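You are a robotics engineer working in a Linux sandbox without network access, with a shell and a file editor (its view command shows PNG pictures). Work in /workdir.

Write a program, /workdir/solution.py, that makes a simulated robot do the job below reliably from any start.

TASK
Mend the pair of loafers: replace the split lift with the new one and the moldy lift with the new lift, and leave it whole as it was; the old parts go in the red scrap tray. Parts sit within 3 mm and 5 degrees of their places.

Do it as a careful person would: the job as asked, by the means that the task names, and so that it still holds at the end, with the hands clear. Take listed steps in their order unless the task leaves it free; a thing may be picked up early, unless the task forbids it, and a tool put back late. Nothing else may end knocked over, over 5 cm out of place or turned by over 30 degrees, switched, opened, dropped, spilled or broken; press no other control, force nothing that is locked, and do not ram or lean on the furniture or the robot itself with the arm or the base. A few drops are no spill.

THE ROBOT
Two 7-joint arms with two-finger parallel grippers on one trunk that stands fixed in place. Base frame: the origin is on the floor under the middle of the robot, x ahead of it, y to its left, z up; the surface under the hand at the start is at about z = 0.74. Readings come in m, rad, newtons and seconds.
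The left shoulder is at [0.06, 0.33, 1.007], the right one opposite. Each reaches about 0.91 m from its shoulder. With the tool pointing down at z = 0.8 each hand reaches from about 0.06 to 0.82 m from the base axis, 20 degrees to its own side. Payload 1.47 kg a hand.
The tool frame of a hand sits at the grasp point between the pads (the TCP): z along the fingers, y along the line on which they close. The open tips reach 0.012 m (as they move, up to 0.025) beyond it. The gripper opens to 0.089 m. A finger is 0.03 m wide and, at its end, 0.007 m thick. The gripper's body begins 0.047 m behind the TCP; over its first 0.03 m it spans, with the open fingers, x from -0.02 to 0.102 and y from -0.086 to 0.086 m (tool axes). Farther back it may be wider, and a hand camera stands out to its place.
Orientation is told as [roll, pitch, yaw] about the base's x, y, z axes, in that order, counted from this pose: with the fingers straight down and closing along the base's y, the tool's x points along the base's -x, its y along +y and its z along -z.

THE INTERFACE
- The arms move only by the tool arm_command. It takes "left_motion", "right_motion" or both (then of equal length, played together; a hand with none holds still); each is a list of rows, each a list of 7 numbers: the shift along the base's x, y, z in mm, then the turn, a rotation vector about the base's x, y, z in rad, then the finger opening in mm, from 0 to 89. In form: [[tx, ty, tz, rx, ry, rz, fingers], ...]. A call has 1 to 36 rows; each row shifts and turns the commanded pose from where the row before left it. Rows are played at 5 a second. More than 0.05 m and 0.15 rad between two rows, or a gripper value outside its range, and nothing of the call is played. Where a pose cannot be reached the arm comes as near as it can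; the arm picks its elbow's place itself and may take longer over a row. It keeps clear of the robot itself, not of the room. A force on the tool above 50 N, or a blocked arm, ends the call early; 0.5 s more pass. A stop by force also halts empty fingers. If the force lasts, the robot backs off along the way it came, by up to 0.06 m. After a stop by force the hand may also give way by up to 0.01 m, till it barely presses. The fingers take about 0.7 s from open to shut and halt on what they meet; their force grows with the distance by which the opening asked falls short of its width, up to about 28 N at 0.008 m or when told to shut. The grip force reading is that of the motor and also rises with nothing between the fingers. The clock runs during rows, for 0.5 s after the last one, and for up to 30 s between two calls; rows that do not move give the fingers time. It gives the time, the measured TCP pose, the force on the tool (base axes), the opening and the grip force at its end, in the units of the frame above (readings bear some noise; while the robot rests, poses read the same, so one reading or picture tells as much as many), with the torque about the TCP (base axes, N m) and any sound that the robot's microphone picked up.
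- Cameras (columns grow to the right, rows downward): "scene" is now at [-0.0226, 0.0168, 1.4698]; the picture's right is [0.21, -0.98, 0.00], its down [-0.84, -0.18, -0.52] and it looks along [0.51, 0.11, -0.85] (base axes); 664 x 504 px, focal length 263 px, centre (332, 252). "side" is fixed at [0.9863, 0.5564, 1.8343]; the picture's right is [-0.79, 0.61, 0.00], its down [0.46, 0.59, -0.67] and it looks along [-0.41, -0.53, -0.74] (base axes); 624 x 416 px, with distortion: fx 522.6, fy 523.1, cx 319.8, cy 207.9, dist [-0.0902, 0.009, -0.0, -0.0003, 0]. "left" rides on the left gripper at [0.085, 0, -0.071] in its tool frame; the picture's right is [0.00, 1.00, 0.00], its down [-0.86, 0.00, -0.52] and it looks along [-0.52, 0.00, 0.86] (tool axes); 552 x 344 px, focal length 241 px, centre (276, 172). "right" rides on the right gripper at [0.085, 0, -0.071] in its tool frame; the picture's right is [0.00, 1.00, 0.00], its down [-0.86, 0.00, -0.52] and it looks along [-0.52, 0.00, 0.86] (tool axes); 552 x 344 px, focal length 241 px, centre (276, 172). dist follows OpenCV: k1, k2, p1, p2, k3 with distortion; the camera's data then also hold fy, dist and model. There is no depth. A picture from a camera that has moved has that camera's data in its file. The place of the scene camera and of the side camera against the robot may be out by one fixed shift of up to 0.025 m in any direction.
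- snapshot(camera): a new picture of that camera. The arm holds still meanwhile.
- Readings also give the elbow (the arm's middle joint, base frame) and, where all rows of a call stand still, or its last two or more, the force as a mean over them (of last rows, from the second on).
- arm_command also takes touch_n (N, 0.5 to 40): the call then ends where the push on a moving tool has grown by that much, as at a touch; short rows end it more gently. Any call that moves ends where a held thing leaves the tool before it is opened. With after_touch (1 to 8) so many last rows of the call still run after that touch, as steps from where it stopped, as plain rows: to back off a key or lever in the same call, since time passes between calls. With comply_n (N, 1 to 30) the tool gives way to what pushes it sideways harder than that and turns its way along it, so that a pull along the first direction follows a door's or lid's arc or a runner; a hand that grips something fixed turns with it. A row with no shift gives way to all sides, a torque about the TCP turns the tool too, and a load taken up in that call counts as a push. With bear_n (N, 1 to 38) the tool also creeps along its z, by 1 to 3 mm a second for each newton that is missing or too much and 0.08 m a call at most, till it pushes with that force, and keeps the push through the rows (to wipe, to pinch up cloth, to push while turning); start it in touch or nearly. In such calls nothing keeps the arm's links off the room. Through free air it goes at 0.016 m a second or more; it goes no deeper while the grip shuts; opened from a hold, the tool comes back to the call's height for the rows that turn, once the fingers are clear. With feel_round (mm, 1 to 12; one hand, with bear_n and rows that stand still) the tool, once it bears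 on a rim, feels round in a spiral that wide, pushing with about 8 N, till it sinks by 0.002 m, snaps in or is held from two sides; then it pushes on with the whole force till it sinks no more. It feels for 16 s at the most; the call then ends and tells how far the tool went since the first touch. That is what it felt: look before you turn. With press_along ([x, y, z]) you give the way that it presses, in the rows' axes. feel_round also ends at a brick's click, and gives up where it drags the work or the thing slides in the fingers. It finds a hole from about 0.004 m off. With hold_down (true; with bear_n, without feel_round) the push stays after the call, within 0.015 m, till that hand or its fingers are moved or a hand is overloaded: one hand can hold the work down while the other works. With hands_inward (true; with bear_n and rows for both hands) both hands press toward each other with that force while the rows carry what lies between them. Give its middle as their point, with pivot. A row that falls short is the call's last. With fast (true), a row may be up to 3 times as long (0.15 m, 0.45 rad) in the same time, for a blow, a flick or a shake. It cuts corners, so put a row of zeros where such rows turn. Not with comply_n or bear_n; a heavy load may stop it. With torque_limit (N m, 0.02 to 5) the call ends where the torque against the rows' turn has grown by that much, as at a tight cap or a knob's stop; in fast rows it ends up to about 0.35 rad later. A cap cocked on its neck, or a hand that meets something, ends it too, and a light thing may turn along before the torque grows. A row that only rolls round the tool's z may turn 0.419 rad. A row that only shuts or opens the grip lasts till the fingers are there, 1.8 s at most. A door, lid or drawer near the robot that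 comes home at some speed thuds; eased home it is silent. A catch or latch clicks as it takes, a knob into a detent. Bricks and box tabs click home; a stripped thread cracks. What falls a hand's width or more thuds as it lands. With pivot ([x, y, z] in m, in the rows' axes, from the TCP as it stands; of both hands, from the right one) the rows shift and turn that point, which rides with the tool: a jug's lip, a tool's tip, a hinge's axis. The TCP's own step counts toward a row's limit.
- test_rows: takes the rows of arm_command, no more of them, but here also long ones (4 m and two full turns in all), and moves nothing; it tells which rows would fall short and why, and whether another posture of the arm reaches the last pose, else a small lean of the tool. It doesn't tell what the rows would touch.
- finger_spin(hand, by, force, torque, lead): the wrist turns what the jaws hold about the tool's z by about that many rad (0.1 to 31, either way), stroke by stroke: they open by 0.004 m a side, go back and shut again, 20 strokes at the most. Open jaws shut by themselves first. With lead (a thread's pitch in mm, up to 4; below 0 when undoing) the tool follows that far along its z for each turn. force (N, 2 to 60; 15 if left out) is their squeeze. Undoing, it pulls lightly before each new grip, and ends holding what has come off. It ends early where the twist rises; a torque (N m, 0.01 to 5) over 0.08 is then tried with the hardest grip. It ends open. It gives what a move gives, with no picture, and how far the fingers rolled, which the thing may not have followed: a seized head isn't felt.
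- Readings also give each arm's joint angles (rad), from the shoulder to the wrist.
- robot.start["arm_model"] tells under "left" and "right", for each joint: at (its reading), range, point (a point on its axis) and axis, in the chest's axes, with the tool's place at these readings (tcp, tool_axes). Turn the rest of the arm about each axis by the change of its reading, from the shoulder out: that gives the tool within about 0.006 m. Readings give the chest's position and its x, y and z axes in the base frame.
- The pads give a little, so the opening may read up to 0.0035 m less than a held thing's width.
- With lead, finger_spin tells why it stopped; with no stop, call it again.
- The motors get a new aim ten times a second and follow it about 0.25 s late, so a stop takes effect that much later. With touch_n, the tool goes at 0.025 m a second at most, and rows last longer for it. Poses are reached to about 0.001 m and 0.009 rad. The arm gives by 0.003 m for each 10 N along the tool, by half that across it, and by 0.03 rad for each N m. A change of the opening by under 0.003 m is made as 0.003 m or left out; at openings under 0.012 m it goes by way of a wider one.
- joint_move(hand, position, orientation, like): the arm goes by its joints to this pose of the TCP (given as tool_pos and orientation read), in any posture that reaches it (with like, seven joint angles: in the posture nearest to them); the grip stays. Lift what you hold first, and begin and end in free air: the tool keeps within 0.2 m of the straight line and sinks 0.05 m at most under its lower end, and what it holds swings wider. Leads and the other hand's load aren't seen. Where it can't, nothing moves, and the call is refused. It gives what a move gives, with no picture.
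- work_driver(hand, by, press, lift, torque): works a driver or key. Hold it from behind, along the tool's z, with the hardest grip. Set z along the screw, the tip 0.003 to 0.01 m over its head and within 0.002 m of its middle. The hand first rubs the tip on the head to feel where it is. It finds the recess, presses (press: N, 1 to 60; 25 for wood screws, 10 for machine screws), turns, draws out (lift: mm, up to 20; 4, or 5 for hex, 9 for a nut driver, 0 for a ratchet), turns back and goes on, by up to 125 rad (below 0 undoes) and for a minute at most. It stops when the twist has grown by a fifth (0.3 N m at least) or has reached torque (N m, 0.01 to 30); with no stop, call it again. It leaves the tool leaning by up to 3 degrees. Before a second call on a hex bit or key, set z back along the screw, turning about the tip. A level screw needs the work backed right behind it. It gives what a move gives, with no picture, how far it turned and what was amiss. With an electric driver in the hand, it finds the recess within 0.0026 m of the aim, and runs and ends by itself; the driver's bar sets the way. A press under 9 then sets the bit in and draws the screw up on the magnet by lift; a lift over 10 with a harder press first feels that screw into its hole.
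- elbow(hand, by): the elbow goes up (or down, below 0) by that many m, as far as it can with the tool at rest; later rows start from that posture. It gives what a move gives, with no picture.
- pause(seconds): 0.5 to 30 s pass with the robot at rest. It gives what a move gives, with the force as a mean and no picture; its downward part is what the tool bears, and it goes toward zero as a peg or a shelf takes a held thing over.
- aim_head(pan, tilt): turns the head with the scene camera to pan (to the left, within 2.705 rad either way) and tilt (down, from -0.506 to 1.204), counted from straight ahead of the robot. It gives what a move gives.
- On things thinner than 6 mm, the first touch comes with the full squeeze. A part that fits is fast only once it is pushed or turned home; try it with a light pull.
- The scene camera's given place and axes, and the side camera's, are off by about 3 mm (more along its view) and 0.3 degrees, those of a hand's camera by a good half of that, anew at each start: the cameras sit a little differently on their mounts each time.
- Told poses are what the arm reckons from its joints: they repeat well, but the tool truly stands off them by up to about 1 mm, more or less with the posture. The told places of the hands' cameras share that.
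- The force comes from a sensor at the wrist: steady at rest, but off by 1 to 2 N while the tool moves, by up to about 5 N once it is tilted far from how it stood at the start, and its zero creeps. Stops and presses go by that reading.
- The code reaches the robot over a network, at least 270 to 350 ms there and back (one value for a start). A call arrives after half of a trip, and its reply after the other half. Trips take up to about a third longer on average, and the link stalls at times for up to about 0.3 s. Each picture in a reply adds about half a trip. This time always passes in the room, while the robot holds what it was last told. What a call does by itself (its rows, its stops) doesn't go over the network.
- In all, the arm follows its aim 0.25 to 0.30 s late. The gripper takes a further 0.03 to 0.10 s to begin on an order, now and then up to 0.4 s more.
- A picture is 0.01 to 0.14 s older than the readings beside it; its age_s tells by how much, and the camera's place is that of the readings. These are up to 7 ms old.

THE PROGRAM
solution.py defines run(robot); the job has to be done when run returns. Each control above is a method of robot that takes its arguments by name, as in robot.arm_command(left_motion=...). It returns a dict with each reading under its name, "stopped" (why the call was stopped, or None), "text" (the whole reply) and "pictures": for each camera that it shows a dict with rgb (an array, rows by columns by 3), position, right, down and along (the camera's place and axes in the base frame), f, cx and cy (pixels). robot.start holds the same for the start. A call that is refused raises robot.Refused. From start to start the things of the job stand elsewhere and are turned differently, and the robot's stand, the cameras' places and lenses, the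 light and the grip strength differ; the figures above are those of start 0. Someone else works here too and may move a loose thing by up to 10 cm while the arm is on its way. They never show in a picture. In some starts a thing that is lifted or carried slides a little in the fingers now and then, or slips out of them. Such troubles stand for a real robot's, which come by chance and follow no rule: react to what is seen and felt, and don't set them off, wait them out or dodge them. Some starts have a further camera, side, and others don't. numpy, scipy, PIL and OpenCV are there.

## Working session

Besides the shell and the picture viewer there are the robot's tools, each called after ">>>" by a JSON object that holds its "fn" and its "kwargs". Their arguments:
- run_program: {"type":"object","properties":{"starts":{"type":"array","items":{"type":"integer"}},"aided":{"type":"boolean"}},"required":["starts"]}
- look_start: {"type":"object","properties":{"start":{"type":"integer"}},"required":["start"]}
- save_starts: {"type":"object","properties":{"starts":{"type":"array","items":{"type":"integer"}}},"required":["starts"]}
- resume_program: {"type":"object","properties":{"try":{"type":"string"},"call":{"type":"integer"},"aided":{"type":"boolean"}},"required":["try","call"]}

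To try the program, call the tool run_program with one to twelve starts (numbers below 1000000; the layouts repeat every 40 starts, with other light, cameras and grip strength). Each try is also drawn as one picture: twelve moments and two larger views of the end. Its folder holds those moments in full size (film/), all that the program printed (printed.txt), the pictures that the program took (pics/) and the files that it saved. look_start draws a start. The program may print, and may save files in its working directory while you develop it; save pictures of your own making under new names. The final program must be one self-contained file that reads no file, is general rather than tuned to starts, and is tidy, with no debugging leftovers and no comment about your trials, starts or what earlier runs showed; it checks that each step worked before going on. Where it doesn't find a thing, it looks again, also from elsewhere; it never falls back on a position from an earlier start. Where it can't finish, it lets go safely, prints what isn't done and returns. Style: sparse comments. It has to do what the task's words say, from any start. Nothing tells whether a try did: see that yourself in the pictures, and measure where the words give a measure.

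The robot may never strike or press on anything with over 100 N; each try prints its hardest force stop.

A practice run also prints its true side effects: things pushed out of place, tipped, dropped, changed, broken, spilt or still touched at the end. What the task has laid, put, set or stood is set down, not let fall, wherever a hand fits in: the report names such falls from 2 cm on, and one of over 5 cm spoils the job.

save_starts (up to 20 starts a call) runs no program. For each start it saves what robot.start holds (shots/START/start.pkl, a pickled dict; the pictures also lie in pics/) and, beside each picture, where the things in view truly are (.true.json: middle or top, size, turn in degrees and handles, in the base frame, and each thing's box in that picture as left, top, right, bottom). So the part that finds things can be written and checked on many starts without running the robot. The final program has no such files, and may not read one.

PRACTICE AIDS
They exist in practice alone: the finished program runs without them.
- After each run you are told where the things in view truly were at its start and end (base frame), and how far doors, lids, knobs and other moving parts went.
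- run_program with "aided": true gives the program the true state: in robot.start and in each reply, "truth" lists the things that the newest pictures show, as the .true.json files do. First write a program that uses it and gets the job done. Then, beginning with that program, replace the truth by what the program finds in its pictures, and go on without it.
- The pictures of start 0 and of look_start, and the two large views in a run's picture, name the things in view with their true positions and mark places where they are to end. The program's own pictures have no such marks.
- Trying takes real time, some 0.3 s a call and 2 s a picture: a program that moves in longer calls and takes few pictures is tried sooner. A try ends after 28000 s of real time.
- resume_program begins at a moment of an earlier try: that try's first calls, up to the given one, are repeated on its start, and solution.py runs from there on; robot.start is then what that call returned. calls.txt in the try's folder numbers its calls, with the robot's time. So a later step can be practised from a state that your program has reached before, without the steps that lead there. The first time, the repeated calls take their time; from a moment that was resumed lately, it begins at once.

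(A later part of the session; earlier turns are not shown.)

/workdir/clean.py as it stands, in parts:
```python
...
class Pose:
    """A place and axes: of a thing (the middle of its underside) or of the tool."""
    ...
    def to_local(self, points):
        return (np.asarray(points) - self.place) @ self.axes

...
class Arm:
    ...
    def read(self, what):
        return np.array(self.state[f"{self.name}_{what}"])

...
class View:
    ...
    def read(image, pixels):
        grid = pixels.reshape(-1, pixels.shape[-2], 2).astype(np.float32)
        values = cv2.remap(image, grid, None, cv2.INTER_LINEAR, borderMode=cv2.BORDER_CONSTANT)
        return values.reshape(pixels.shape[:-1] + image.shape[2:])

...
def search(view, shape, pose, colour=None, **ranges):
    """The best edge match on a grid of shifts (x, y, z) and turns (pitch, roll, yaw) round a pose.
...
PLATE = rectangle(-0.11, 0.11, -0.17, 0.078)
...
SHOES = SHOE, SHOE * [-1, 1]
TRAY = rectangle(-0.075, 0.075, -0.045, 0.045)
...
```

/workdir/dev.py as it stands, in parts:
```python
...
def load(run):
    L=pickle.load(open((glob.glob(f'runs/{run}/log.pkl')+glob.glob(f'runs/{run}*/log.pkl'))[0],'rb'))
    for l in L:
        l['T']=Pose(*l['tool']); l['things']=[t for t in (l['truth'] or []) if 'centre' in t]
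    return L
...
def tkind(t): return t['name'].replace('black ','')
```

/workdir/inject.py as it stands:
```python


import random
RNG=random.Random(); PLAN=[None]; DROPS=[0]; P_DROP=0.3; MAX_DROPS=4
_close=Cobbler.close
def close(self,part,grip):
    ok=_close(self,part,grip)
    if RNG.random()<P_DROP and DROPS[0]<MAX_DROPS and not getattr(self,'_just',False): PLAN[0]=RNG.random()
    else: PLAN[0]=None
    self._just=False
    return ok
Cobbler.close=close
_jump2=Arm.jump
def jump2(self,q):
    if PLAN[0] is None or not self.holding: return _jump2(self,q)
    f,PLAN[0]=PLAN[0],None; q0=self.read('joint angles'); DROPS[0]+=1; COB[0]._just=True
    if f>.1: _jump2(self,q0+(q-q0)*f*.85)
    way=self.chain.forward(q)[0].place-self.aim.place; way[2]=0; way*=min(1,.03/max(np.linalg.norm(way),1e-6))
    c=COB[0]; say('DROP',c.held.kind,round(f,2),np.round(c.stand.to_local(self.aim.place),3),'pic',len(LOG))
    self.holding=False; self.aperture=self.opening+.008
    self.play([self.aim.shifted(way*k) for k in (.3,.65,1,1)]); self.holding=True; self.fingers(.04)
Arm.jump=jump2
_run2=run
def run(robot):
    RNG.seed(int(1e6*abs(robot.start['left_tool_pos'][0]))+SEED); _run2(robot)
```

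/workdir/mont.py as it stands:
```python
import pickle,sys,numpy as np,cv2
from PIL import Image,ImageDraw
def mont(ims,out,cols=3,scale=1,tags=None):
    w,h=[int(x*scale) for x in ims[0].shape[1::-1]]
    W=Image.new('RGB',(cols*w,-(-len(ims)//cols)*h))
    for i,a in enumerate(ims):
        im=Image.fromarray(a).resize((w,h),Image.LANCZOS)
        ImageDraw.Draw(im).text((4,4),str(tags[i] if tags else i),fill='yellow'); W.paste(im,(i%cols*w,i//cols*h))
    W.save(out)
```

```bash
cd /workdir && cat > falls.py <<'E'
from dev import *
import re
R=[]
for f in sorted(glob.glob('runs/0*_start*/trace.txt')):
    run=f.split('/')[1]
    if int(run[:3])<15 or run[:3] in('019','020','022'): continue
    ls=open(f).read().splitlines()
    ks=[k for k,s in enumerate(ls) if 'the held thing left' in s or (s.startswith('DROP'))]
    if not ks: continue
    L=load(run); S=Pose(*L[3]['stand']); T=[l['tray'] for l in L if l['tray']]
    for k in ks:
        real=not ls[k].startswith('DROP')
        if real and any(x.startswith('DROP') for x in ls[max(0,k-4):k]): continue
        src=ls[k] if real else next((x for x in ls[k+1:k+4] if '>>' in x and 'P(' in x),None)
        if src: m=re.search(r'P\(([-\d.]+),([-\d.]+),([-\d.]+);',src); at=S.to_local([float(m.group(j)) for j in (1,2,3)])
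        else: at=np.array(re.findall(r'[-\d.]+',ls[k].split('[')[1].split(']')[0]),float)
        i=int(next(re.search(r'pic ?(\d+)',x) for x in ls[k:] if re.search(r'pic ?(\d+)',x)).group(1))
        kind=L[min(i+1,len(L)-1)]['held'] or L[i]['held']
        if not kind: continue
        before={tuple(np.round(t['centre'],2)) for l in L[:i] for t in l['things']}
        new=[t for l in L[i:i+9] for t in l['things'] if tkind(t)==kind[0] and tuple(np.round(t['centre'],2)) not in before]
        t=new[-1] if new else None
        R.append((run,real,kind[0],at,t and S.to_local(t['centre']),t and t.get('tilt',0)))
pickle.dump(R,open('falls.pkl','wb'))
im=np.full((620,900,3),255,np.uint8); P=lambda p:(int(420+1300*p[0]),int(240+1300*p[1]))
for poly in (PLATE,*SHOES,TRAY+[-.11,.158]): cv2.polylines(im,[np.array([P(p) for p in poly])],True,(150,150,150),1)
for run,real,kind,at,to,tilt in R:
    col=(0,0,255) if to is None or to[2]<-.1 else (0,140,255) if 8<tilt<172 else (0,150,0)
    cv2.circle(im,P(at),int(max(2,at[2]*35)),col,-1 if real else 1)
    if to is not None: cv2.line(im,P(at),P(to),col,1)
cv2.imwrite('v/a.png',im); print(len(R),sum(r[1] for r in R))
for lo,hi in ((0,.09),(.09,.14),(.14,.19),(.19,.4)):
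    d=[np.linalg.norm((r[4]-r[3])[:2]) if r[4] is not None else 1 for r in R if lo<=r[3][2]<hi]; print(lo,hi,len(d),np.round(1000*np.percentile(d,[25,50,75,90])) if d else '')
E
python falls.py
```

```text
Traceback (most recent call last):
  File "/workdir/falls.py", line 15, in <module>
    if src: m=re.search(r'P\(([-\d.]+),([-\d.]+),([-\d.]+);',src); at=S.to_local([float(m.group(j)) for j in (1,2,3)])
                                                                                        ^^^^^^^
AttributeError: 'NoneType' object has no attribute 'group'
```

```bash
cd /workdir && ls && cat build.sh && wc -l p?_*.py && cat falls.py
```

```text
awk.pkl
awk.py
awk2.py
bak
bench.pkl
bench.py
benchres.pkl
brief.sh
build.sh
clean.py
dbg.py
dev.py
drops.py
e.py
e_full.py
ed.py
ev.py
falls.py
geo.py
inject.py
lib0.py
mkbench.py
mont.py
ori.py
p1_base.py
p2_arm.py
p3_view.py
p4_fit.py
p5_find.py
p6_room.py
p7_job.py
pics
runs
shots
showbad.py
solution.py
start0
summ.py
t.py
tests.py
tints.py
trace.txt
v
cd /workdir; cat p[0-9]_*.py > clean.py
case "$1" in
final) cp clean.py solution.py;;
drop) cat clean.py dbg.py inject.py > solution.py; echo "SEED=${2:-0}" >> solution.py;;
test) cat clean.py dbg.py tests.py > solution.py; echo "TESTS='$2'; SEED=${3:-0}" >> solution.py;;
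*) cat clean.py dbg.py > solution.py;;
esac
python -c "exec(open('/workdir/solution.py').read())"
  192 p1_base.py
  153 p2_arm.py
   63 p3_view.py
  137 p4_fit.py
  218 p5_find.py
  145 p6_room.py
  613 p7_job.py
 1521 total
from dev import *
import re
R=[]
for f in sorted(glob.glob('runs/0*_start*/trace.txt')):
    run=f.split('/')[1]
    if int(run[:3])<15 or run[:3] in('019','020','022'): continue
    ls=open(f).read().splitlines()
    ks=[k for k,s in enumerate(ls) if 'the held thing left' in s or (s.startswith('DROP'))]
    if not ks: continue
    L=load(run); S=Pose(*L[3]['stand']); T=[l['tray'] for l in L if l['tray']]
    for k in ks:
        real=not ls[k].startswith('DROP')
        if real and any(x.startswith('DROP') for x in ls[max(0,k-4):k]): continue
        src=ls[k] if real else next((x for x in ls[k+1:k+4] if '>>' in x and 'P(' in x),None)
        if src: m=re.search(r'P\(([-\d.]+),([-\d.]+),([-\d.]+);',src); at=S.to_local([float(m.group(j)) for j in (1,2,3)])
        else: at=np.array(re.findall(r'[-\d.]+',ls[k].split('[')[1].split(']')[0]),float)
        i=int(next(re.search(r'pic ?(\d+)',x) for x in ls[k:] if re.search(r'pic ?(\d+)',x)).group(1))
        kind=L[min(i+1,len(L)-1)]['held'] or L[i]['held']
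        if not kind: continue
        before={tuple(np.round(t['centre'],2)) for l in L[:i] for t in l['things']}
        new=[t for l in L[i:i+9] for t in l['things'] if tkind(t)==kind[0] and tuple(np.round(t['centre'],2)) not in before]
        t=new[-1] if new else None
        R.append((run,real,kind[0],at,t and S.to_local(t['centre']),t and t.get('tilt',0)))
pickle.dump(R,open('falls.pkl','wb'))
im=np.full((620,900,3),255,np.uint8); P=lambda p:(int(420+1300*p[0]),int(240+1300*p[1]))
for poly in (PLATE,*SHOES,TRAY+[-.11,.158]): cv2.polylines(im,[np.array([P(p) for p in poly])],True,(150,150,150),1)
for run,real,kind,at,to,tilt in R:
    col=(0,0,255) if to is None or to[2]<-.1 else (0,140,255) if 8<tilt<172 else (0,150,0)
    cv2.circle(im,P(at),int(max(2,at[2]*35)),col,-1 if real else 1)
    if to is not None: cv2.line(im,P(at),P(to),col,1)
cv2.imwrite('v/a.png',im); print(len(R),sum(r[1] for r in R))
for lo,hi in ((0,.09),(.09,.14),(.14,.19),(.19,.4)):
    d=[np.linalg.norm((r[4]-r[3])[:2]) if r[4] is not None else 1 for r in R if lo<=r[3][2]<hi]; print(lo,hi,len(d),np.round(1000*np.percentile(d,[25,50,75,90])) if d else '')
```

```bash
cd /workdir && cat p1_base.py p2_arm.py
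```

```text
"""Re-heel a pair of loafers: swap the bad lift of each heel for a new one and scrap the old ones."""
import copy
import itertools

import cv2
import numpy as np
from scipy import ndimage
from scipy.optimize import linprog
from scipy.spatial.transform import Rotation

UP = np.array([0.0, 0.0, 1.0])
FINGERS_DOWN = np.diag([-1.0, 1.0, -1.0])
HANDS = ("left", "right")
FREEDOMS = ("x", "y", "z", "pitch", "roll", "yaw")
TABLE = 0.74
LENS = np.array([0.085, 0.0, -0.071])
LENS_AXES = np.array([[0.0, 1.0, 0.0], [-0.8561, 0.0, -0.5168], [-0.5168, 0.0, 0.8561]])
STRETCH = 0.638
OLD = ("split lift", "moldy lift")

# A tint is lightness, warmth and greenness of the log colour; the ranges are counted from the bench top's tint.
TINT = np.array([[1 / 3, 1 / 3, 1 / 3], [1.133, 0.133, -0.867], [-0.5, 1.0, -0.5]], np.float32)
COLOURS = {
    "bench": ((-0.9, 0.2), (-0.25, 0.15), (-0.04, 0.12)),
    "dark": ((-4.0, -0.7), (-2.0, 0.0), (-0.25, 0.1)),
    "tray": ((-2.5, 0.2), (0.1, 2.5), (-1.5, -0.26)),
    "heel cap": ((-4.0, -0.65), (-2.0, -0.1), (-0.25, 0.06)),
    "brown lift": ((-2.6, -0.2), (0.3, 1.5), (-0.33, -0.03)),
    "new lift": ((-1.8, 0.5), (0.17, 1.1), (-0.05, 0.18)),
    "moldy lift": ((-2.0, 0.2), (-0.4, 0.5), (0.07, 0.5)),
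    "split lift": ((-1.8, -0.05), (-0.32, 0.3), (-0.2, -0.02)),
}


class Trouble(Exception):
    """A step that could not be completed."""


class OutOfReach(Trouble):
    """A straight move that the arm could not follow to its end."""


def wrap(angle):
    return (angle + np.pi) % (2 * np.pi) - np.pi


def turn(vector):
    return Rotation.from_rotvec(vector).as_matrix()


def about_z(angle):
    c, s = np.cos(angle), np.sin(angle)
    return np.array([[c, -s, 0.0], [s, c, 0.0], [0.0, 0.0, 1.0]])


def box(xs, ys, zs):
    return np.array([[x, y, z] for x in xs for y in ys for z in zs])


def mesh(xs, ys, z=0.0):
    x, y = np.meshgrid(xs, ys)
    return np.stack([x, y, np.full_like(x, z)], axis=-1)


def prism(outline, *levels):
    return np.array([[x, y, z] for z in levels for x, y in outline])


def tip_reach(opening):
    """How far the fingertips stand beyond the TCP; the fingers swing on 55 mm links."""
    return np.sqrt(0.055 ** 2 - (opening / 2 - 0.0095) ** 2) - 0.0298


class Pose:
    """A place and axes: of a thing (the middle of its underside) or of the tool."""

    def __init__(self, place, axes):
        self.place, self.axes = np.array(place, float), axes

    @classmethod
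    def flat(cls, place, yaw):
        return cls(place, about_z(yaw))

    @classmethod
    def hand(cls, place, yaw, lean=0.0):
        """Fingers down, leaning about the closing line; a positive lean raises the camera."""
        return cls(place, about_z(yaw) @ FINGERS_DOWN @ turn([0.0, lean, 0.0]))

    @property
    def yaw(self):
        return np.arctan2(-self.axes[0, 1], self.axes[1, 1])

    @property
    def lean(self):
        return np.arctan2(self.axes[2, 0], -self.axes[2, 2])

    @property
    def tilt(self):
        return np.arccos(min(abs(self.axes[2, 2]), 1.0))

    def to_world(self, points):
        return np.asarray(points) @ self.axes.T + self.place

    def to_local(self, points):
        return (np.asarray(points) - self.place) @ self.axes

    def __matmul__(self, other):
        return Pose(self.to_world(other.place), self.axes @ other.axes)

    def inverse(self):
        return Pose(-self.place @ self.axes, self.axes.T)

    def moved(self, by):
        """Shifted and turned along and about its own axes."""
        return Pose(self.to_world(by[:3]), self.axes @ turn(by[3:]))

    def shifted(self, by):
        return Pose(self.place + by, self.axes)

    def at_height(self, z):
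        return Pose([*self.place[:2], z], self.axes)

    def distance(self, other):
        return np.linalg.norm((self.place - other.place)[:2])


class Chain:
    """Kinematics of one arm, with the elbow kept above the line from shoulder to wrist."""

    def __init__(self, model, origin, axes):
        self.at = np.array(model["at"])
        self.range = np.array(model["range"])
        self.points = np.array(model["point"]) @ axes + origin
        self.axes = np.array(model["axis"]) @ axes
        self.axes /= np.linalg.norm(self.axes, axis=1, keepdims=True)
        self.tool = Pose(np.array(model["tcp"]) @ axes + origin,
                         Rotation.from_matrix((np.array(model["tool_axes"]) @ axes).T).as_matrix())
        self.shoulder = self.points[0]
        self.sense = np.sign(self.axes[0, 2])
        self.room = max(self.sprawl(self.at) - 0.015, 0.47)

    def forward(self, joints):
        link = Pose(np.zeros(3), np.eye(3))
        points, axes = [], []
        for point, axis, step in zip(self.points, self.axes, turn(self.axes * (joints - self.at)[:, None])):
            points.append(link.to_world(point))
            axes.append(link.axes @ axis)
            link = link @ Pose(point - step @ point, step)
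        return link @ self.tool, np.array(points), np.array(axes)

    def sprawl(self, joints):
        """How far the elbow's housing stands out to the side; beyond its first place there may be furniture."""
        _, points, axes = self.forward(joints)
        return -self.sense * points[3, 1] + 0.11 * abs(axes[3, 1]) + 0.045 * np.sqrt(max(0, 1 - axes[3, 1] ** 2))

    def bearing(self, place):
        return np.arctan2(place[1] - self.shoulder[1], place[0] - self.shoulder[0])

    def stretch(self, pose):
        """Distance from the shoulder to the wrist's bend."""
        x, y, z = pose.to_local(self.shoulder)
        return np.hypot(z + 0.247, np.hypot(x, y) - 0.076)

    def within_reach(self, pose):
        """The pose, moved as far towards the shoulder or away from it as is needed to reach it."""
        outward = about_z(self.bearing(pose.place))[:, 0]
        for _ in range(200):
            if self.stretch(pose) <= STRETCH:
                break
            pose = pose.shifted(-0.001 * outward)
        options = (pose.shifted(way * outward) for way in np.arange(0, 0.15, 0.005))
        return next((option for option in options if self.solve(option, margin=0.1) is not None), pose)

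    def solve(self, pose, margin=0.35):
        """Joint angles for a pose, or None where it is not comfortably in reach."""
        if not 0.17 < self.stretch(pose) <= STRETCH:
            return None
        joints = np.array([self.sense * self.bearing(pose.to_world([0, 0, -0.247])), 0.3, 0, 1.7, 0, 1.4, 0])
        joints[6] = self.sense * wrap(self.forward(joints)[0].yaw - pose.yaw)
        free = [0, 1, 3, 4, 5, 6]
        for _ in range(60):
            tool, points, spins = self.forward(joints)
            miss = np.r_[pose.place - tool.place, 0.3 * Rotation.from_matrix(pose.axes @ tool.axes.T).as_rotvec()]
            if np.linalg.norm(miss) < 1e-4:
                joints[6] = wrap(joints[6])
                inside = np.all((joints > self.range[:, 0] + 0.05) & (joints < self.range[:, 1] - 0.05))
                easy = abs(joints[6]) < 3.1 - margin and self.sprawl(joints) < self.room - 0.03 * (margin - 0.35)
                return joints if inside and easy else None
            jac = np.c_[np.cross(spins, tool.place - points), 0.3 * spins].T[:, free]
            step = jac.T @ np.linalg.solve(jac @ jac.T + 1e-4 * np.eye(6), miss)
            joints[free] += step * min(1.0, 0.4 / np.abs(step).max())
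        return None


class Arm:
    """One arm: keeps track of the commanded pose and turns goals into rows."""

    def __init__(self, robot, name):
        self.robot, self.name = robot, name
        self.state = robot.start
        self.chain = Chain(self.state["arm_model"][name], np.array(self.state["chest position"]),
                           np.array(self.state["chest axes"]))
        self.aim = self.tool
        self.aperture = 0.089
        self.holding = False
        self.sounds = []
        self.bench_tint = None
        self.lens, self.calibrated = LENS, False
        self.idle_force = np.zeros(3)

    def read(self, what):
        return np.array(self.state[f"{self.name}_{what}"])

    @property
    def tool(self):
        return Pose(self.read("tool_pos"), Rotation.from_euler("xyz", self.read("orientation")).as_matrix() @ FINGERS_DOWN)

    @property
    def opening(self):
        return float(self.read("opening"))

    def look(self):
        view = View(self.robot.snapshot(camera=self.name)["pictures"][self.name], self.tool, self.lens, self.opening)
        if self.bench_tint is not None:
            view.tint -= self.bench_tint
        return view

    def reaches(self, pose):
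        """Whether the hand can work at that pose and come straight down to it."""
        return all(self.chain.solve(pose.shifted(rise * UP)) is not None for rise in (0.1, 0.0))

    def play(self, poses, **options):
        """Pass through the poses, one row each. Returns why the arm stopped early, or None."""
        for first in range(0, len(poses), 36):
            origin, rows = self.aim, []
            for pose in poses[first:first + 36]:
                spin = Rotation.from_matrix(pose.axes @ self.aim.axes.T).as_rotvec()
                rows.append([*(1000 * (pose.place - self.aim.place)).tolist(), *spin.tolist(), 1000 * float(self.aperture)])
                self.aim = pose
            self.state = self.robot.arm_command(**{f"{self.name}_motion": rows}, **options)
            self.sounds.append(str(self.state.get("heard")))
            stopped = self.state["stopped"] or ("out of reach" if "out of reach" in self.state["text"] else None)
            if stopped and "on the row's line" in stopped:
                line = self.aim.place - origin.place
                self.aim = origin.shifted(line * ((self.tool.place - origin.place) @ line) / max(line @ line, 1e-12))
            elif stopped:
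                self.aim = self.tool
            self.check_hold()
            if stopped:
                return stopped
        return None

    def check_hold(self):
        if self.holding and self.opening < 0.045:
            self.holding = False
            raise Trouble(f"a part slipped out of the {self.name} hand")

    def shift(self, by, step=0.02, **options):
        count = max(1, int(np.ceil(np.linalg.norm(by) / step)))
        return self.play([self.aim.shifted(by * (k + 1) / count) for k in range(count)], **options)

    def lower(self, z, force, step=0.005):
        """Go straight down to a height or a touch. Returns how far above that height the tool ends."""
        self.shift((z - self.aim.place[2]) * UP, step, touch_n=force)
        return self.tool.place[2] - z

    def fingers(self, aperture):
        self.aperture, self.idle_force = aperture, self.read("force")
        self.play([self.aim] * 4)
        return self.opening

    def go(self, goal, **options):
        """A short straight move, eased at both ends."""
        spin = Rotation.from_matrix(self.aim.axes.T @ goal.axes).as_rotvec()
        span = np.r_[self.aim.to_local(goal.place), spin]
        count = int(np.ceil(max(np.linalg.norm(span[:3]) / 0.03, np.linalg.norm(spin) / 0.12, 0.1))) + 1
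        speed = np.r_[0.5, np.ones(count - 2), 0.5]
        shares = np.cumsum(speed) / speed.sum()
        stopped = self.play([self.chain.within_reach(self.aim.moved(share * span)) for share in shares], **options)
        if stopped:
            raise (OutOfReach if stopped == "out of reach" else Trouble)(f"the {self.name} arm stopped on its way: {stopped}")

    def posture(self, pose):
        joints = self.chain.solve(self.chain.within_reach(pose), margin=0.1)
        if joints is None:
            raise Trouble(f"the {self.name} hand cannot reach {np.round(pose.place, 3)}")
        return joints

    def route(self, first, last, splits=2):
        """Postures from one to another, with a stop wherever the tool would sag on the way."""
        start, middle, goal = (self.chain.forward(joints)[0] for joints in (first, (first + last) / 2, last))
        level = min(start.place[2], goal.place[2])
        if splits and middle.place[2] < level - 0.025:
            stop = self.chain.solve(self.chain.within_reach(middle.at_height(level)), margin=0.1)
            if stop is not None:
                return self.route(first, stop, splits - 1) + self.route(stop, last, splits - 1)[1:]
        return [first, last]

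    def sweep(self, start, goal):
        """The poses that the tool passes on a swing."""
        stops = self.route(self.posture(start), self.posture(goal))
        return [self.chain.forward(joints)[0] for leg in zip(stops, stops[1:]) for joints in np.linspace(*leg, 30)]

    def swing(self, goal):
        """A long move; going by the joints keeps the elbow up and in."""
        for joints in self.route(self.read("joint angles"), self.posture(goal))[1:]:
            try:
                self.jump(joints)
            except self.robot.Refused:
                for stage in np.linspace(self.read("joint angles"), joints, 4)[1:]:
                    self.jump(stage)

    def viewpoints(self, eye, target):
        """Poses that bring the camera near the eye point, with the target in view above the fingers, best first."""
        options = []
        inward = -about_z(self.chain.bearing(eye))[:, 0]
        for yaw in np.arange(0, 2 * np.pi, np.pi / 8):
            for lean in (0.0, 0.15, 0.3, 0.45):
                tool = Pose.hand(eye, yaw, lean).moved([*-LENS, 0, 0, 0])
                for back in (0.0, 0.03, -0.03, 0.06, -0.06, 0.1, -0.1, 0.15, 0.2):
                    sight = target - eye - back * inward
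                    askew = np.arccos(np.clip(sight @ tool.axes @ [-0.42, 0.0, 0.907] / np.linalg.norm(sight), -1, 1))
                    cost = abs(back) / 0.03 + (askew / 0.25) ** 2 + 0.7 * abs(wrap(yaw - self.aim.yaw))
                    options.append((cost, tool.shifted(back * inward)))
        options.sort(key=lambda option: option[0])
        return (tool for _, tool in options if self.chain.solve(tool) is not None)

    def jump(self, joints):
        tool = self.chain.forward(joints)[0]
        angles = Rotation.from_matrix(tool.axes @ FINGERS_DOWN).as_euler("xyz")
        self.state = self.robot.joint_move(hand=self.name, position=tool.place.tolist(), orientation=angles.tolist(),
                                           like=joints.tolist())
        self.aim = self.tool if self.state["stopped"] else tool
        self.check_hold()
        if self.state["stopped"]:
            raise Trouble(f"the {self.name} arm stopped on its way: {self.state['stopped']}")

    def rest(self):
        """Wait high in front of the shoulder, elbow in, out of the other arm's way."""
        self.jump(np.array([0.3, 0.1, 0.0, 0.9, 0.0, 1.1, 0.0]))

    def wake(self):
        """Come over the bench, fingers down and the last joint in the middle of its range."""
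        bearing = 0.5 * self.chain.sense
        self.swing(Pose.hand(self.chain.shoulder + about_z(bearing) @ [0.5, 0, 0.07], bearing + np.pi))
```

```bash
cd /workdir && cat p3_view.py p4_fit.py p5_find.py
```

```text
def matches(tint, kind):
    low, high = np.array(COLOURS[kind]).T
    return np.all((tint > low) & (tint < high), axis=-1)


class View:
    """A hand camera's picture, with the fingers masked out."""

    def __init__(self, picture, tool, lens, opening):
        self.eye, self.axes = tool.to_world(lens), LENS_AXES @ tool.axes.T
        self.focal, self.centre = picture["f"], np.array([picture["cx"], picture["cy"]]) - 0.5
        self.rgb = np.asarray(picture["rgb"], np.float32)
        self.tone = np.sqrt(cv2.GaussianBlur(self.rgb, (0, 0), 0.7) + 4)
        self.tint = np.log(cv2.GaussianBlur(self.rgb, (0, 0), 1.0) + 4) @ TINT.T
        self.clear = np.ones(self.rgb.shape[:2], np.float32)
        half, tip = opening / 2, tip_reach(opening)
        for side in (-1, 1):
            for ys, zs in (((0, 0.009), (-0.03, 0.002)), ((0, 0.016), (-0.06, -0.022)), ((0, 0.042), (-0.075, -0.046))):
                self.hide(tool.to_world(box((-0.018, 0.018), side * (half + np.array(ys)), tip + np.array(zs))))

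    def paint(self, image, points, value):
        cv2.fillConvexPoly(image, cv2.convexHull(np.round(self.project(points)).astype(np.int32)), value)

    def hide(self, points):
        self.paint(self.clear, points, 0.0)

    def project(self, points):
        seen = (points - self.eye) @ self.axes.T
        return np.clip(self.centre + self.focal * seen[..., :2] / np.maximum(seen[..., 2:], 1e-3), -9999, 9999)

    @staticmethod
    def read(image, pixels):
        grid = pixels.reshape(-1, pixels.shape[-2], 2).astype(np.float32)
        values = cv2.remap(image, grid, None, cv2.INTER_LINEAR, borderMode=cv2.BORDER_CONSTANT)
        return values.reshape(pixels.shape[:-1] + image.shape[2:])

    def sample(self, image, points):
        return self.read(image, self.project(points))

    def sees(self, points):
        return self.sample(self.clear, points) > 0.99

    def colour(self, points):
        """Median tint at those of the points that are in view; not a number if too few are."""
        seen = self.sees(points)
        return np.median(self.sample(self.tint, points)[seen], axis=0) if seen.sum() >= 5 else np.full(3, np.nan)

    def shows(self, kind):
        """Where the picture has that kind's colour; the tint must have been set against the bench top's."""
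        return (matches(self.tint, kind) * self.clear).astype(np.float32)

    def shifted(self, by):
        view = copy.copy(self)
        view.eye = self.eye + by
        return view

    def silhouette(self, kind):
        """The same view with no edges but those round that kind's colour."""
        view = copy.copy(self)
        view.tone = 8 * cv2.GaussianBlur(self.shows(kind), (0, 0), 1.0)[..., None]
        return view


class Shape:
    """Edges of a thing: points, their tangents, and the way the wall faces for edges at a wall's foot."""

    def __init__(self, *loops):
        self.points, self.tangents, self.facing, self.wall = (np.concatenate(column) for column in zip(*loops))

    def visible(self, view, pose):
        """The edge points worth matching in that view, their inward normals in the picture, and which are on the skyline."""
        points = pose.to_world(self.points)
        pixels = view.project(points)
        along = view.project(pose.to_world(self.points + 1e-3 * self.tangents)) - pixels
        normals = along[:, ::-1] * [1, -1] / np.maximum(np.linalg.norm(along, axis=1, keepdims=True), 1e-9)
        outward = pose.axes @ np.cross(self.tangents, UP).T
        wall_seen = np.einsum("ij,ji->i", view.eye - points, outward) > 0
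        foot = view.project(pose.to_world(self.points - self.wall[:, None] * UP))
        crowded = wall_seen & (self.wall > 0) & (np.abs(np.sum((foot - pixels) * normals, axis=1)) < 3.5)
        keep = view.sees(points) & np.where(self.facing, wall_seen, ~crowded)
        return self.points[keep], normals[keep], ~(wall_seen & (self.wall > 0))[keep]


def loop(corners, z, step=0.002, foot=False, wall=0.0):
    """Evenly spaced edge points round an anticlockwise polygon."""
    corners = np.asarray(corners, float)
    sides = np.roll(corners, -1, axis=0) - corners
    lengths = np.linalg.norm(sides, axis=1)
    ends = np.cumsum(lengths)
    count = int(round(ends[-1] / step))
    run = (np.arange(count) + 0.5) * ends[-1] / count
    side = np.searchsorted(ends, run)
    tangents = sides[side] / lengths[side, None]
    points = corners[side] + tangents * (run - ends[side] + lengths[side])[:, None]
    return np.c_[points, np.full(count, z)], np.c_[tangents, np.zeros(count)], np.full(count, foot), np.full(count, wall)


def rectangle(x0, x1, y0, y1):
    return np.array([[x0, y0], [x1, y0], [x1, y1], [x0, y1]])


def arc(centre, radius, first, last, count):
    angles = np.linspace(first, last, count)
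    return np.c_[np.cos(angles), np.sin(angles)] * radius + centre


def slab(outline, height, step=0.002):
    return loop(outline, height, step, wall=height), loop(outline, 0.0, step, foot=True)


def edge_profiles(view, pixels, normals, radius):
    offsets = np.arange(-radius - 0.5, radius + 0.51, 0.5)
    tones = view.read(view.tone, pixels[:, None] + normals[:, None] * offsets[:, None])
    return offsets[1:-1], np.linalg.norm(tones[:, 2:] - tones[:, :-2], axis=2)


def search(view, shape, pose, colour=None, **ranges):
    """The best edge match on a grid of shifts (x, y, z) and turns (pitch, roll, yaw) round a pose.

    With a colour, that should also fill the shape and end at its skyline.
    """
    points, normals, skyline = shape.visible(view, pose)
    if len(points) < 15:
        return pose
    grids = np.meshgrid(*(ranges.get(name, [0.0]) for name in FREEDOMS), indexing="ij")
    moves = np.stack(grids, axis=-1).reshape(-1, 6)
    moved = np.einsum("mij,nj->mni", turn(moves[:, 3:]), points) + moves[:, None, :3]
    pixels = view.project(pose.to_world(moved))
    slope = np.linalg.norm(view.read(view.tone, pixels + normals) - view.read(view.tone, pixels - normals), axis=2)
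    score = slope / (slope + 2.0)
    if colour is not None and np.isfinite(colour).all():
        alike = np.exp(-np.sum(((view.tint - colour) / np.float32([2.0, 0.33, 0.13])) ** 2, axis=2))
        inner, outer = (view.read(alike, pixels + way * normals) for way in (2.2, -2.2))
        score += 0.7 * (inner + np.where(skyline, -outer, outer))
    score *= (view.read(view.clear, pixels + normals) > 0.99) & (view.read(view.clear, pixels - normals) > 0.99)
    return pose.moved(moves[np.argmax(np.mean(score, axis=1))])


def fit(views, shape, pose, radii=(3, 2, 2, 1.5), **spread):
    """Pull a pose onto the pictures' edges; spread names what may change, and by about how much.

    Returns the pose and the share of the outline that found a sharp edge.
    """
    free = [FREEDOMS.index(name) for name in spread]
    stiffness = np.diag(1 / np.array(list(spread.values())) ** 2)
    total, support = np.zeros(len(free)), 0.0
    for radius in radii:
        rows, misses, weights = [], [], []
        for view in views:
            points, normals, _ = shape.visible(view, pose)
            if len(points) < 8:
                continue
            pixels = view.project(pose.to_world(points))
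            offsets, slope = edge_profiles(view, pixels, normals, radius + 0.5)
            best = 1 + np.argmax((slope * np.exp(-0.5 * (offsets / (1.2 * radius)) ** 2))[:, 1:-1], axis=1)
            before, peak, after = (slope[np.arange(len(best)), best + k] for k in (-1, 0, 1))
            crest = np.clip(0.25 * (after - before) / np.maximum(2 * peak - before - after, 1e-3), -0.5, 0.5)
            misses.append(offsets[best] + crest)
            weights.append(peak ** 2 / (peak ** 2 + 0.3) * (peak > 0.9 * np.maximum(before, after)))
            nudged = [view.project(pose.moved(1e-4 * np.eye(6)[k]).to_world(points)) for k in free]
            rows.append(np.sum((np.array(nudged) - pixels) * normals, axis=2).T / 1e-4)
        if not rows:
            return pose, 0.0
        rows, misses, weights = np.concatenate(rows), np.concatenate(misses), np.concatenate(weights)
        step = np.zeros(len(free))
        for scale in (radius, 0.6 * radius, 0.35 * radius):
            trust = weights / (1 + ((misses - rows @ step) / scale) ** 2) ** 2
            step = np.linalg.solve(rows.T * trust @ rows + stiffness, rows.T @ (trust * misses) - stiffness @ total)
        total += step
        move = np.zeros(6)
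        move[free] = step
        pose = pose.moved(move)
        support = np.mean(weights * (np.abs(misses - rows @ step) < 1.0))
    return pose, support


def stencil(res, half, yaw, *regions):
    """A top-view kernel from (polygon, weight) pairs, later ones painted over earlier ones."""
    count = int(half / res)
    kernel = np.zeros((2 * count + 1, 2 * count + 1), np.float32)
    for polygon, weight in regions:
        corners = (polygon @ about_z(yaw)[:2, :2].T / res + count) * 16
        cv2.fillPoly(kernel, [np.round(corners).astype(np.int32)], weight, shift=4)
    return kernel


def peaks(image, grid, half, regions, turns, count):
    """Best matches in a top view of: mean over the +1 regions less mean over the -1 regions."""
    res = grid[0, 1, 0] - grid[0, 0, 0]
    scores = []
    for yaw in turns:
        kernel = stencil(res, half, yaw, *regions)
        kernel = (kernel > 0) / np.sum(kernel > 0) - (kernel < 0) / np.sum(kernel < 0)
        scores.append(cv2.filter2D(image.astype(np.float32), -1, kernel.astype(np.float32), borderType=cv2.BORDER_CONSTANT))
    best, which = np.max(scores, axis=0), np.argmax(scores, axis=0)
    rows, columns = np.nonzero((best == ndimage.maximum_filter(best, int(half / res))) & (best > 0.05))
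    order = np.argsort(-best[rows, columns])[:count]
    return [(best[r, c], Pose.flat(grid[r, c], turns[which[r, c]])) for r, c in zip(rows[order], columns[order])]


# Parts: origin under the middle, +y towards the round end. Stand: origin on the bench between the heels, +y rearward.
OUTLINE = np.r_[[[-0.025, -0.028], [0.025, -0.028]], arc([0, 0.002], 0.026, 0, np.pi, 33)]
HOLES = ([0.0, 0.010], [0.0, -0.014])
LIFT, CAP = 0.009, 0.010
HEELS = (-0.068, 0.068)
SEAT, PINS = 0.098, 0.026
PLATE = rectangle(-0.11, 0.11, -0.17, 0.078)
LABEL = rectangle(-0.08, 0.08, 0.041, 0.074)
PLATE_TOP = 0.011
BACKDROP = -0.24  # beyond the toes stand the instruction cards
SHOE = np.array([[0.03, 0.03], [0.027, -0.05], [0.016, -0.12], [0.016, -0.2], [0.045, -0.228], [0.085, -0.228],
                 [0.112, -0.19], [0.114, -0.12], [0.106, -0.05], [0.105, 0.02], [0.09, 0.043], [0.048, 0.043]])
SHOES = SHOE, SHOE * [-1, 1]
TRAY = rectangle(-0.075, 0.075, -0.045, 0.045)
TRAY_FLOOR, TRAY_RIM = 0.004, 0.024

FACE = mesh([-0.018, -0.012, -0.007, 0.007, 0.012, 0.018], np.linspace(-0.022, 0.016, 8)).reshape(-1, 3)
HALO = loop(OUTLINE * 1.33, 0.0, 0.006)[0][:, :2]
FOOTPRINT = np.concatenate([loop(OUTLINE * share, 0.0)[0] for share in (0.96, 0.7, 0.4)])
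AROUND_STAND = np.array([p for p in mesh(np.arange(-0.19, 0.24, 0.01), np.arange(-0.12, 0.21, 0.01)).reshape(-1, 3)
                         if abs(p[0]) > 0.125 or p[1] > 0.09])
STAND_SHAPE = Shape(loop(LABEL, PLATE_TOP, 0.004), *(loop(OUTLINE + [x, 0], SEAT + 2 * LIFT + CAP, 0.004) for x in HEELS))
TRAY_SHAPE = Shape(loop(TRAY, TRAY_RIM, 0.004, wall=TRAY_RIM), loop(TRAY, 0.0, 0.004, foot=True))
LIFT_SHAPE = Shape(*slab(OUTLINE, LIFT), *(loop(arc(hole, 0.003, 2 * np.pi, 0, 17)[:-1], LIFT) for hole in HOLES))
CAP_SHAPE = Shape(*slab(OUTLINE * 0.972, CAP))  # black things look a little small

AS_IS = Pose(np.zeros(3), np.eye(3))
ON_EDGE = Pose([0.0, CAP / 2, 0.028], turn([np.pi / 2, 0.0, 0.0]))
OTHER_FACE = Pose([0.0, 0.0, CAP], turn([0.0, np.pi, 0.0]))


def skin():
    """Points on a part's faces and wall, about its middle, and the outward area that each stands for, in face areas."""
    face = mesh(np.linspace(-0.022, 0.022, 7), np.linspace(-0.0245, 0.0245, 8)).reshape(-1, 3)
    face = face[np.hypot(face[:, 0], np.maximum(face[:, 1] - 0.002, 0)) < 0.025]
    rim, tangents = loop(OUTLINE, 0.0, 0.007)[:2]
    upward = np.tile(UP / len(face), (len(face), 1))
    return np.r_[face + LIFT / 2 * UP, face - LIFT / 2 * UP, rim], np.r_[upward, -upward, 0.025 * np.cross(tangents, UP)]


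SKIN, SKIN_AREAS = skin()


def thickness(kind):
    return CAP if kind == "heel cap" else LIFT


def shape_of(kind):
    return CAP_SHAPE if kind == "heel cap" else LIFT_SHAPE


def grid_round(centre, half, res, z):
    steps = np.arange(-half, half + res / 2, res)
    return mesh(centre[0] + steps, centre[1] + steps, z)


def find_stand(view):
    """The stand, told by its light label on a dark plate with two soles and two black caps beyond it."""
    grid = grid_round(view.eye, 0.5, 0.004, TABLE + PLATE_TOP)
    lightness = (view.sample(view.tint, grid)[..., 0] - np.median(view.tint[..., 0])) * view.sees(grid)
    middle = LABEL.mean(axis=0)
    regions = (rectangle(-0.108, 0.108, 0.02, 0.078) - middle, -1), (LABEL - middle, 1)
    for _, label in peaks(lightness, grid, 0.12, regions, np.arange(0, 2 * np.pi, np.pi / 36), 6):
        for half_turn in (0, np.pi):
            pose = label.moved([0, 0, -PLATE_TOP, 0, 0, half_turn]).moved([0, -middle[1], 0, 0, 0, 0])
            pose = search(view, STAND_SHAPE, pose, x=either_way(0.006, 0.003), y=either_way(0.009, 0.003), yaw=either_way(0.06, 0.03))
            pose, support = fit([view], STAND_SHAPE, pose, x=0.01, y=0.01, yaw=0.1)
            paper = view.colour(pose.to_world(FACE * [3.5, 0.7, 1] + [0, 0.06, PLATE_TOP]))
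            caps, soles = (np.array([view.colour(pose.to_world(FACE + [x, y, z])) for x in HEELS]) - paper
                           for y, z in ((0, SEAT + 2 * LIFT + CAP), (-0.07, SEAT)))
            if support > 0.55 and np.all(caps[:, 0] < -0.85) and np.all((soles - caps)[:, 1] > 0.45):
                return pose
    return None


def find_tray(view):
    """The red tray and how well its edges matched, or None."""
    grid = grid_round(view.eye, 0.4, 0.003, TABLE + TRAY_RIM / 2)
    red = view.sample(view.shows("tray"), grid) + 0.4 * ~view.sees(grid)
    regions = (TRAY * [1.2, 1.33], -1), (TRAY, 1)
    view = view.silhouette("tray")
    found = []
    for score, pose in peaks(red, grid, 0.11, regions, np.arange(0, np.pi, np.pi / 30), 2):
        steps = either_way(0.012, 0.002)
        pose = search(view, TRAY_SHAPE, pose.moved([0, 0, -TRAY_RIM / 2, 0, 0, 0]), x=steps, y=steps, yaw=steps[::2] * 8)
        pose, support = fit([view], TRAY_SHAPE, pose, x=0.01, y=0.01, yaw=0.1)
        if score > 0.35 and support > 0.4:
            found.append((score * support * view.sees(pose.to_world(TRAY_SHAPE.points)).mean(), pose))
    return max(found, key=lambda item: item[0], default=None)


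def lies_in_tray(view, pose):
    """Whether something covers the tray's floor at that pose, with red showing round it."""
    red, face = view.shows("tray"), pose.to_world(FACE + LIFT * UP)
    return view.sample(red, face).mean() < 0.3 and view.sample(red, pose.to_world(prism(HALO, 0.0))).mean() > 0.25


def either_way(span, step):
    return np.linspace(-span, span, 2 * round(span / step) + 1)


def refine(view, kind, pose, across=0.004, along=0.004, swing=0.18):
    """Fit a part near a pose, in its own plane. Returns a quality from 0 to 1, and the pose."""
    shape, colour = shape_of(kind), view.colour(pose.to_world(FACE + thickness(kind) * UP))
    pose = search(view, shape, pose, colour, x=either_way(across, 0.0014), y=either_way(along, 0.0014), yaw=either_way(swing, 0.06))
    pose, support = fit([view], shape, pose, x=across + 1e-6, y=along, yaw=0.1)
    face = pose.to_world(FACE + thickness(kind) * UP)
    halo = pose.to_world(prism(HALO, thickness(kind) / 2))
    alike = np.abs(view.sample(view.tint, halo) - view.colour(face)) < [0.25, 0.15, 0.07]
    in_view = view.sees(pose.to_world(shape.points)).mean()
    coloured = np.mean(view.sample(view.shows(kind), face))
    return support * np.sqrt(in_view * coloured) * (1 - np.all(alike, axis=1).mean()), pose


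def find_parts(view, kind, centre, half, level=TABLE):
    """Parts of that kind that lie flat at a level within a square, as (quality, pose), best first."""
    grid = grid_round(centre, half + 0.05, 0.002, level + thickness(kind))
    top = view.sample(view.shows(kind), grid)
    matched = peaks(top, grid, 0.05, ((OUTLINE * 1.3, -1), (OUTLINE, 1)), np.arange(0, 2 * np.pi, np.pi / 12), 5)
    found = [refine(view, kind, pose.at_height(level)) for score, pose in matched if score > 0.35]
    return sorted((item for item in found if item[0] > 0.35), key=lambda item: -item[0])


def triangulate(views, kind, pose):
    """Fit a part's height and tilt as well, from several views. Returns a quality and the pose."""
    top = thickness(kind) * UP
    for slack in (0.01, 0.004, 0.004):
        sightings = sorted(((*refine(view, kind, pose, slack, slack), view) for view in views), key=lambda item: -item[0])
        sightings = [item for item in sightings if item[0] > max(0.25, 0.55 * sightings[0][0])]
        if len(sightings) < 2:
            return (0.6 * sightings[0][0], sightings[0][1]) if sightings else (0.0, pose)
        points = np.array([seen.to_world(top) for _, seen, _ in sightings])
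        rays = points - [view.eye for _, _, view in sightings]
        across = np.array([1.002 * np.eye(3) - np.outer(ray, ray) / (ray @ ray) for ray in rays])
        centre = np.linalg.solve(across.sum(axis=0), np.einsum("nij,nj->i", across, points))
        aligned = [view.shifted(weight @ (centre - point)) for (_, _, view), weight, point in zip(sightings, across, points)]
        pose, support = fit(aligned, shape_of(kind), sightings[0][1].shifted(centre - points[0]),
                            x=0.002, y=0.002, pitch=0.1, roll=0.1, yaw=0.1)
    return (2 * sightings[0][0] + sightings[1][0]) / 3 * (0.68 + 0.45 * support), pose


def evidence(view, kind, stand):
    """From +1 where the picture has that kind's colour to -1 where it has not; 0 where it cannot tell."""
    image, most = 2 * view.shows(kind) - view.clear, np.ones_like(view.clear)
    if kind == "heel cap":
        view.paint(most, stand.to_world(prism(PLATE * 1.02, 0.0, PLATE_TOP)), 0.0)
        view.paint(most, stand.to_world(prism(LABEL, PLATE_TOP)), 1.0)
    image = np.minimum(image, most)
    for shoe in SHOES:
        view.paint(image, stand.to_world(prism(shoe, 0.03, 0.125)), 0.0)
    return cv2.GaussianBlur(image, (0, 0), 1.0)


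def orient(views, images, centre):
    """The pose, at any angle, in which a part near that point best covers the evidence in all views."""
    random = np.random.default_rng(0)
    places, spins = random.normal(centre, 0.009, (5000, 3)), Rotation.random(5000, random_state=0).as_matrix()
    for spread in 0.8 ** np.arange(11):
        points = SKIN @ spins.transpose(0, 2, 1) + places[:, None]
        sunk, strayed = TABLE - 0.004 - points[..., 2].min(axis=1), np.linalg.norm(places - centre, axis=1) - 0.02
        score = -100 * len(views) * (np.maximum(0, sunk) + np.maximum(0, strayed))
        for view, image in zip(views, images):
            sights = 0.35 * (view.eye - places) / np.sum((view.eye - places) ** 2, axis=1, keepdims=True)
            facing = np.maximum(0, np.einsum("mi,mij->mj", sights, spins) @ SKIN_AREAS.T)
            score += np.sum(view.sample(image, points) * facing, axis=1)
        kept = np.argsort(-score)[:150].repeat(8)
        best = Pose(places[kept[0]], spins[kept[0]])
        places = random.normal(places[kept], 0.005 * spread)
        spins = turn(random.normal(0, 0.25 * spread, (len(kept), 3))) @ spins[kept]
    return best.moved([0, 0, 0, 0, np.pi * (best.axes[2, 2] < 0), 0]).moved([0, 0, -LIFT / 2, 0, 0, 0])


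def locate(views, kind, stand):
    """Poses of the loose parts of that kind on which several views agree, best first."""
    found = [item for view in views for level in (TABLE + 0.005, TABLE + SEAT) for item in find_parts(view, kind, stand.place, 0.33, level)]
    guesses = distinct(found)
    scored = [triangulate(views, kind, pose) for pose in guesses]
    images, grid = [evidence(view, kind, stand) for view in views], grid_round(stand.place, 0.36, 0.004, TABLE + 0.018)
    votes = sum(view.sample(image, grid) for view, image in zip(views, images)) / (1 + sum(view.sees(grid) for view in views))
    votes = np.maximum(votes, 0) * (stand.to_local(grid)[..., 1] > BACKDROP)
    for share, blob in peaks(votes, grid, 0.05, ((OUTLINE * 1.7, -1), (OUTLINE * 0.8, 1)), [0.0], 9):
        if share > 0.15:
            pose = orient(views, images, blob.place)
            scored.append(triangulate(views, kind, pose))
            if 0.2 < scored[-1][0] < 0.8:
                scored += [triangulate(views, kind, pose.moved([0, 0, 0, 0, 0, spin])) for spin in np.arange(1, 6) * np.pi / 3]
    return distinct([item for item in scored if item[0] > 0.42])


def distinct(scored):
    """The poses of (quality, pose) pairs, best first, without those that repeat a better one."""
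    poses = []
    for _, pose in sorted(scored, key=lambda item: -item[0]):
        if all(np.linalg.norm(pose.place - other.place) > 0.03 for other in poses):
            poses.append(pose)
    return poses


def greenness(views, seat):
    """How green the back of a heel is; it tells the moldy one from the split one."""
    wall = seat.to_world(prism(arc([0, 0.002], 0.026, 0.7, np.pi - 0.7, 15), *np.linspace(0, 2 * LIFT, 10))).reshape(10, 15, 3)
    greens = [np.max(np.mean(view.sample(view.tint, wall)[..., 2], axis=1)) for view in views
              if view.sees(wall).all() and seat.to_local(view.eye)[1] > 0.1]
    return np.mean(greens) if greens else 0.0


def shows_holes(view, pose):
    """Whether two dark pin holes show on top, as they do on a cap that lies on its tread."""
    middle, ring = (view.sample(view.tint, np.array([pose.to_world(prism(arc(hole, radius, 0, 2 * np.pi, 12), CAP)) for hole in HOLES]))
                    for radius in (0.001, 0.0055))
    return np.median(ring[..., 0]) - np.mean(middle[..., 0]) > 0.35


def kind_of_lift(view, pose):
    _, warmth, green = view.colour(pose.to_world(FACE + LIFT * UP))
    return "moldy lift" if green > 0.03 else "brown lift" if warmth > 0.3 else "split lift"
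```

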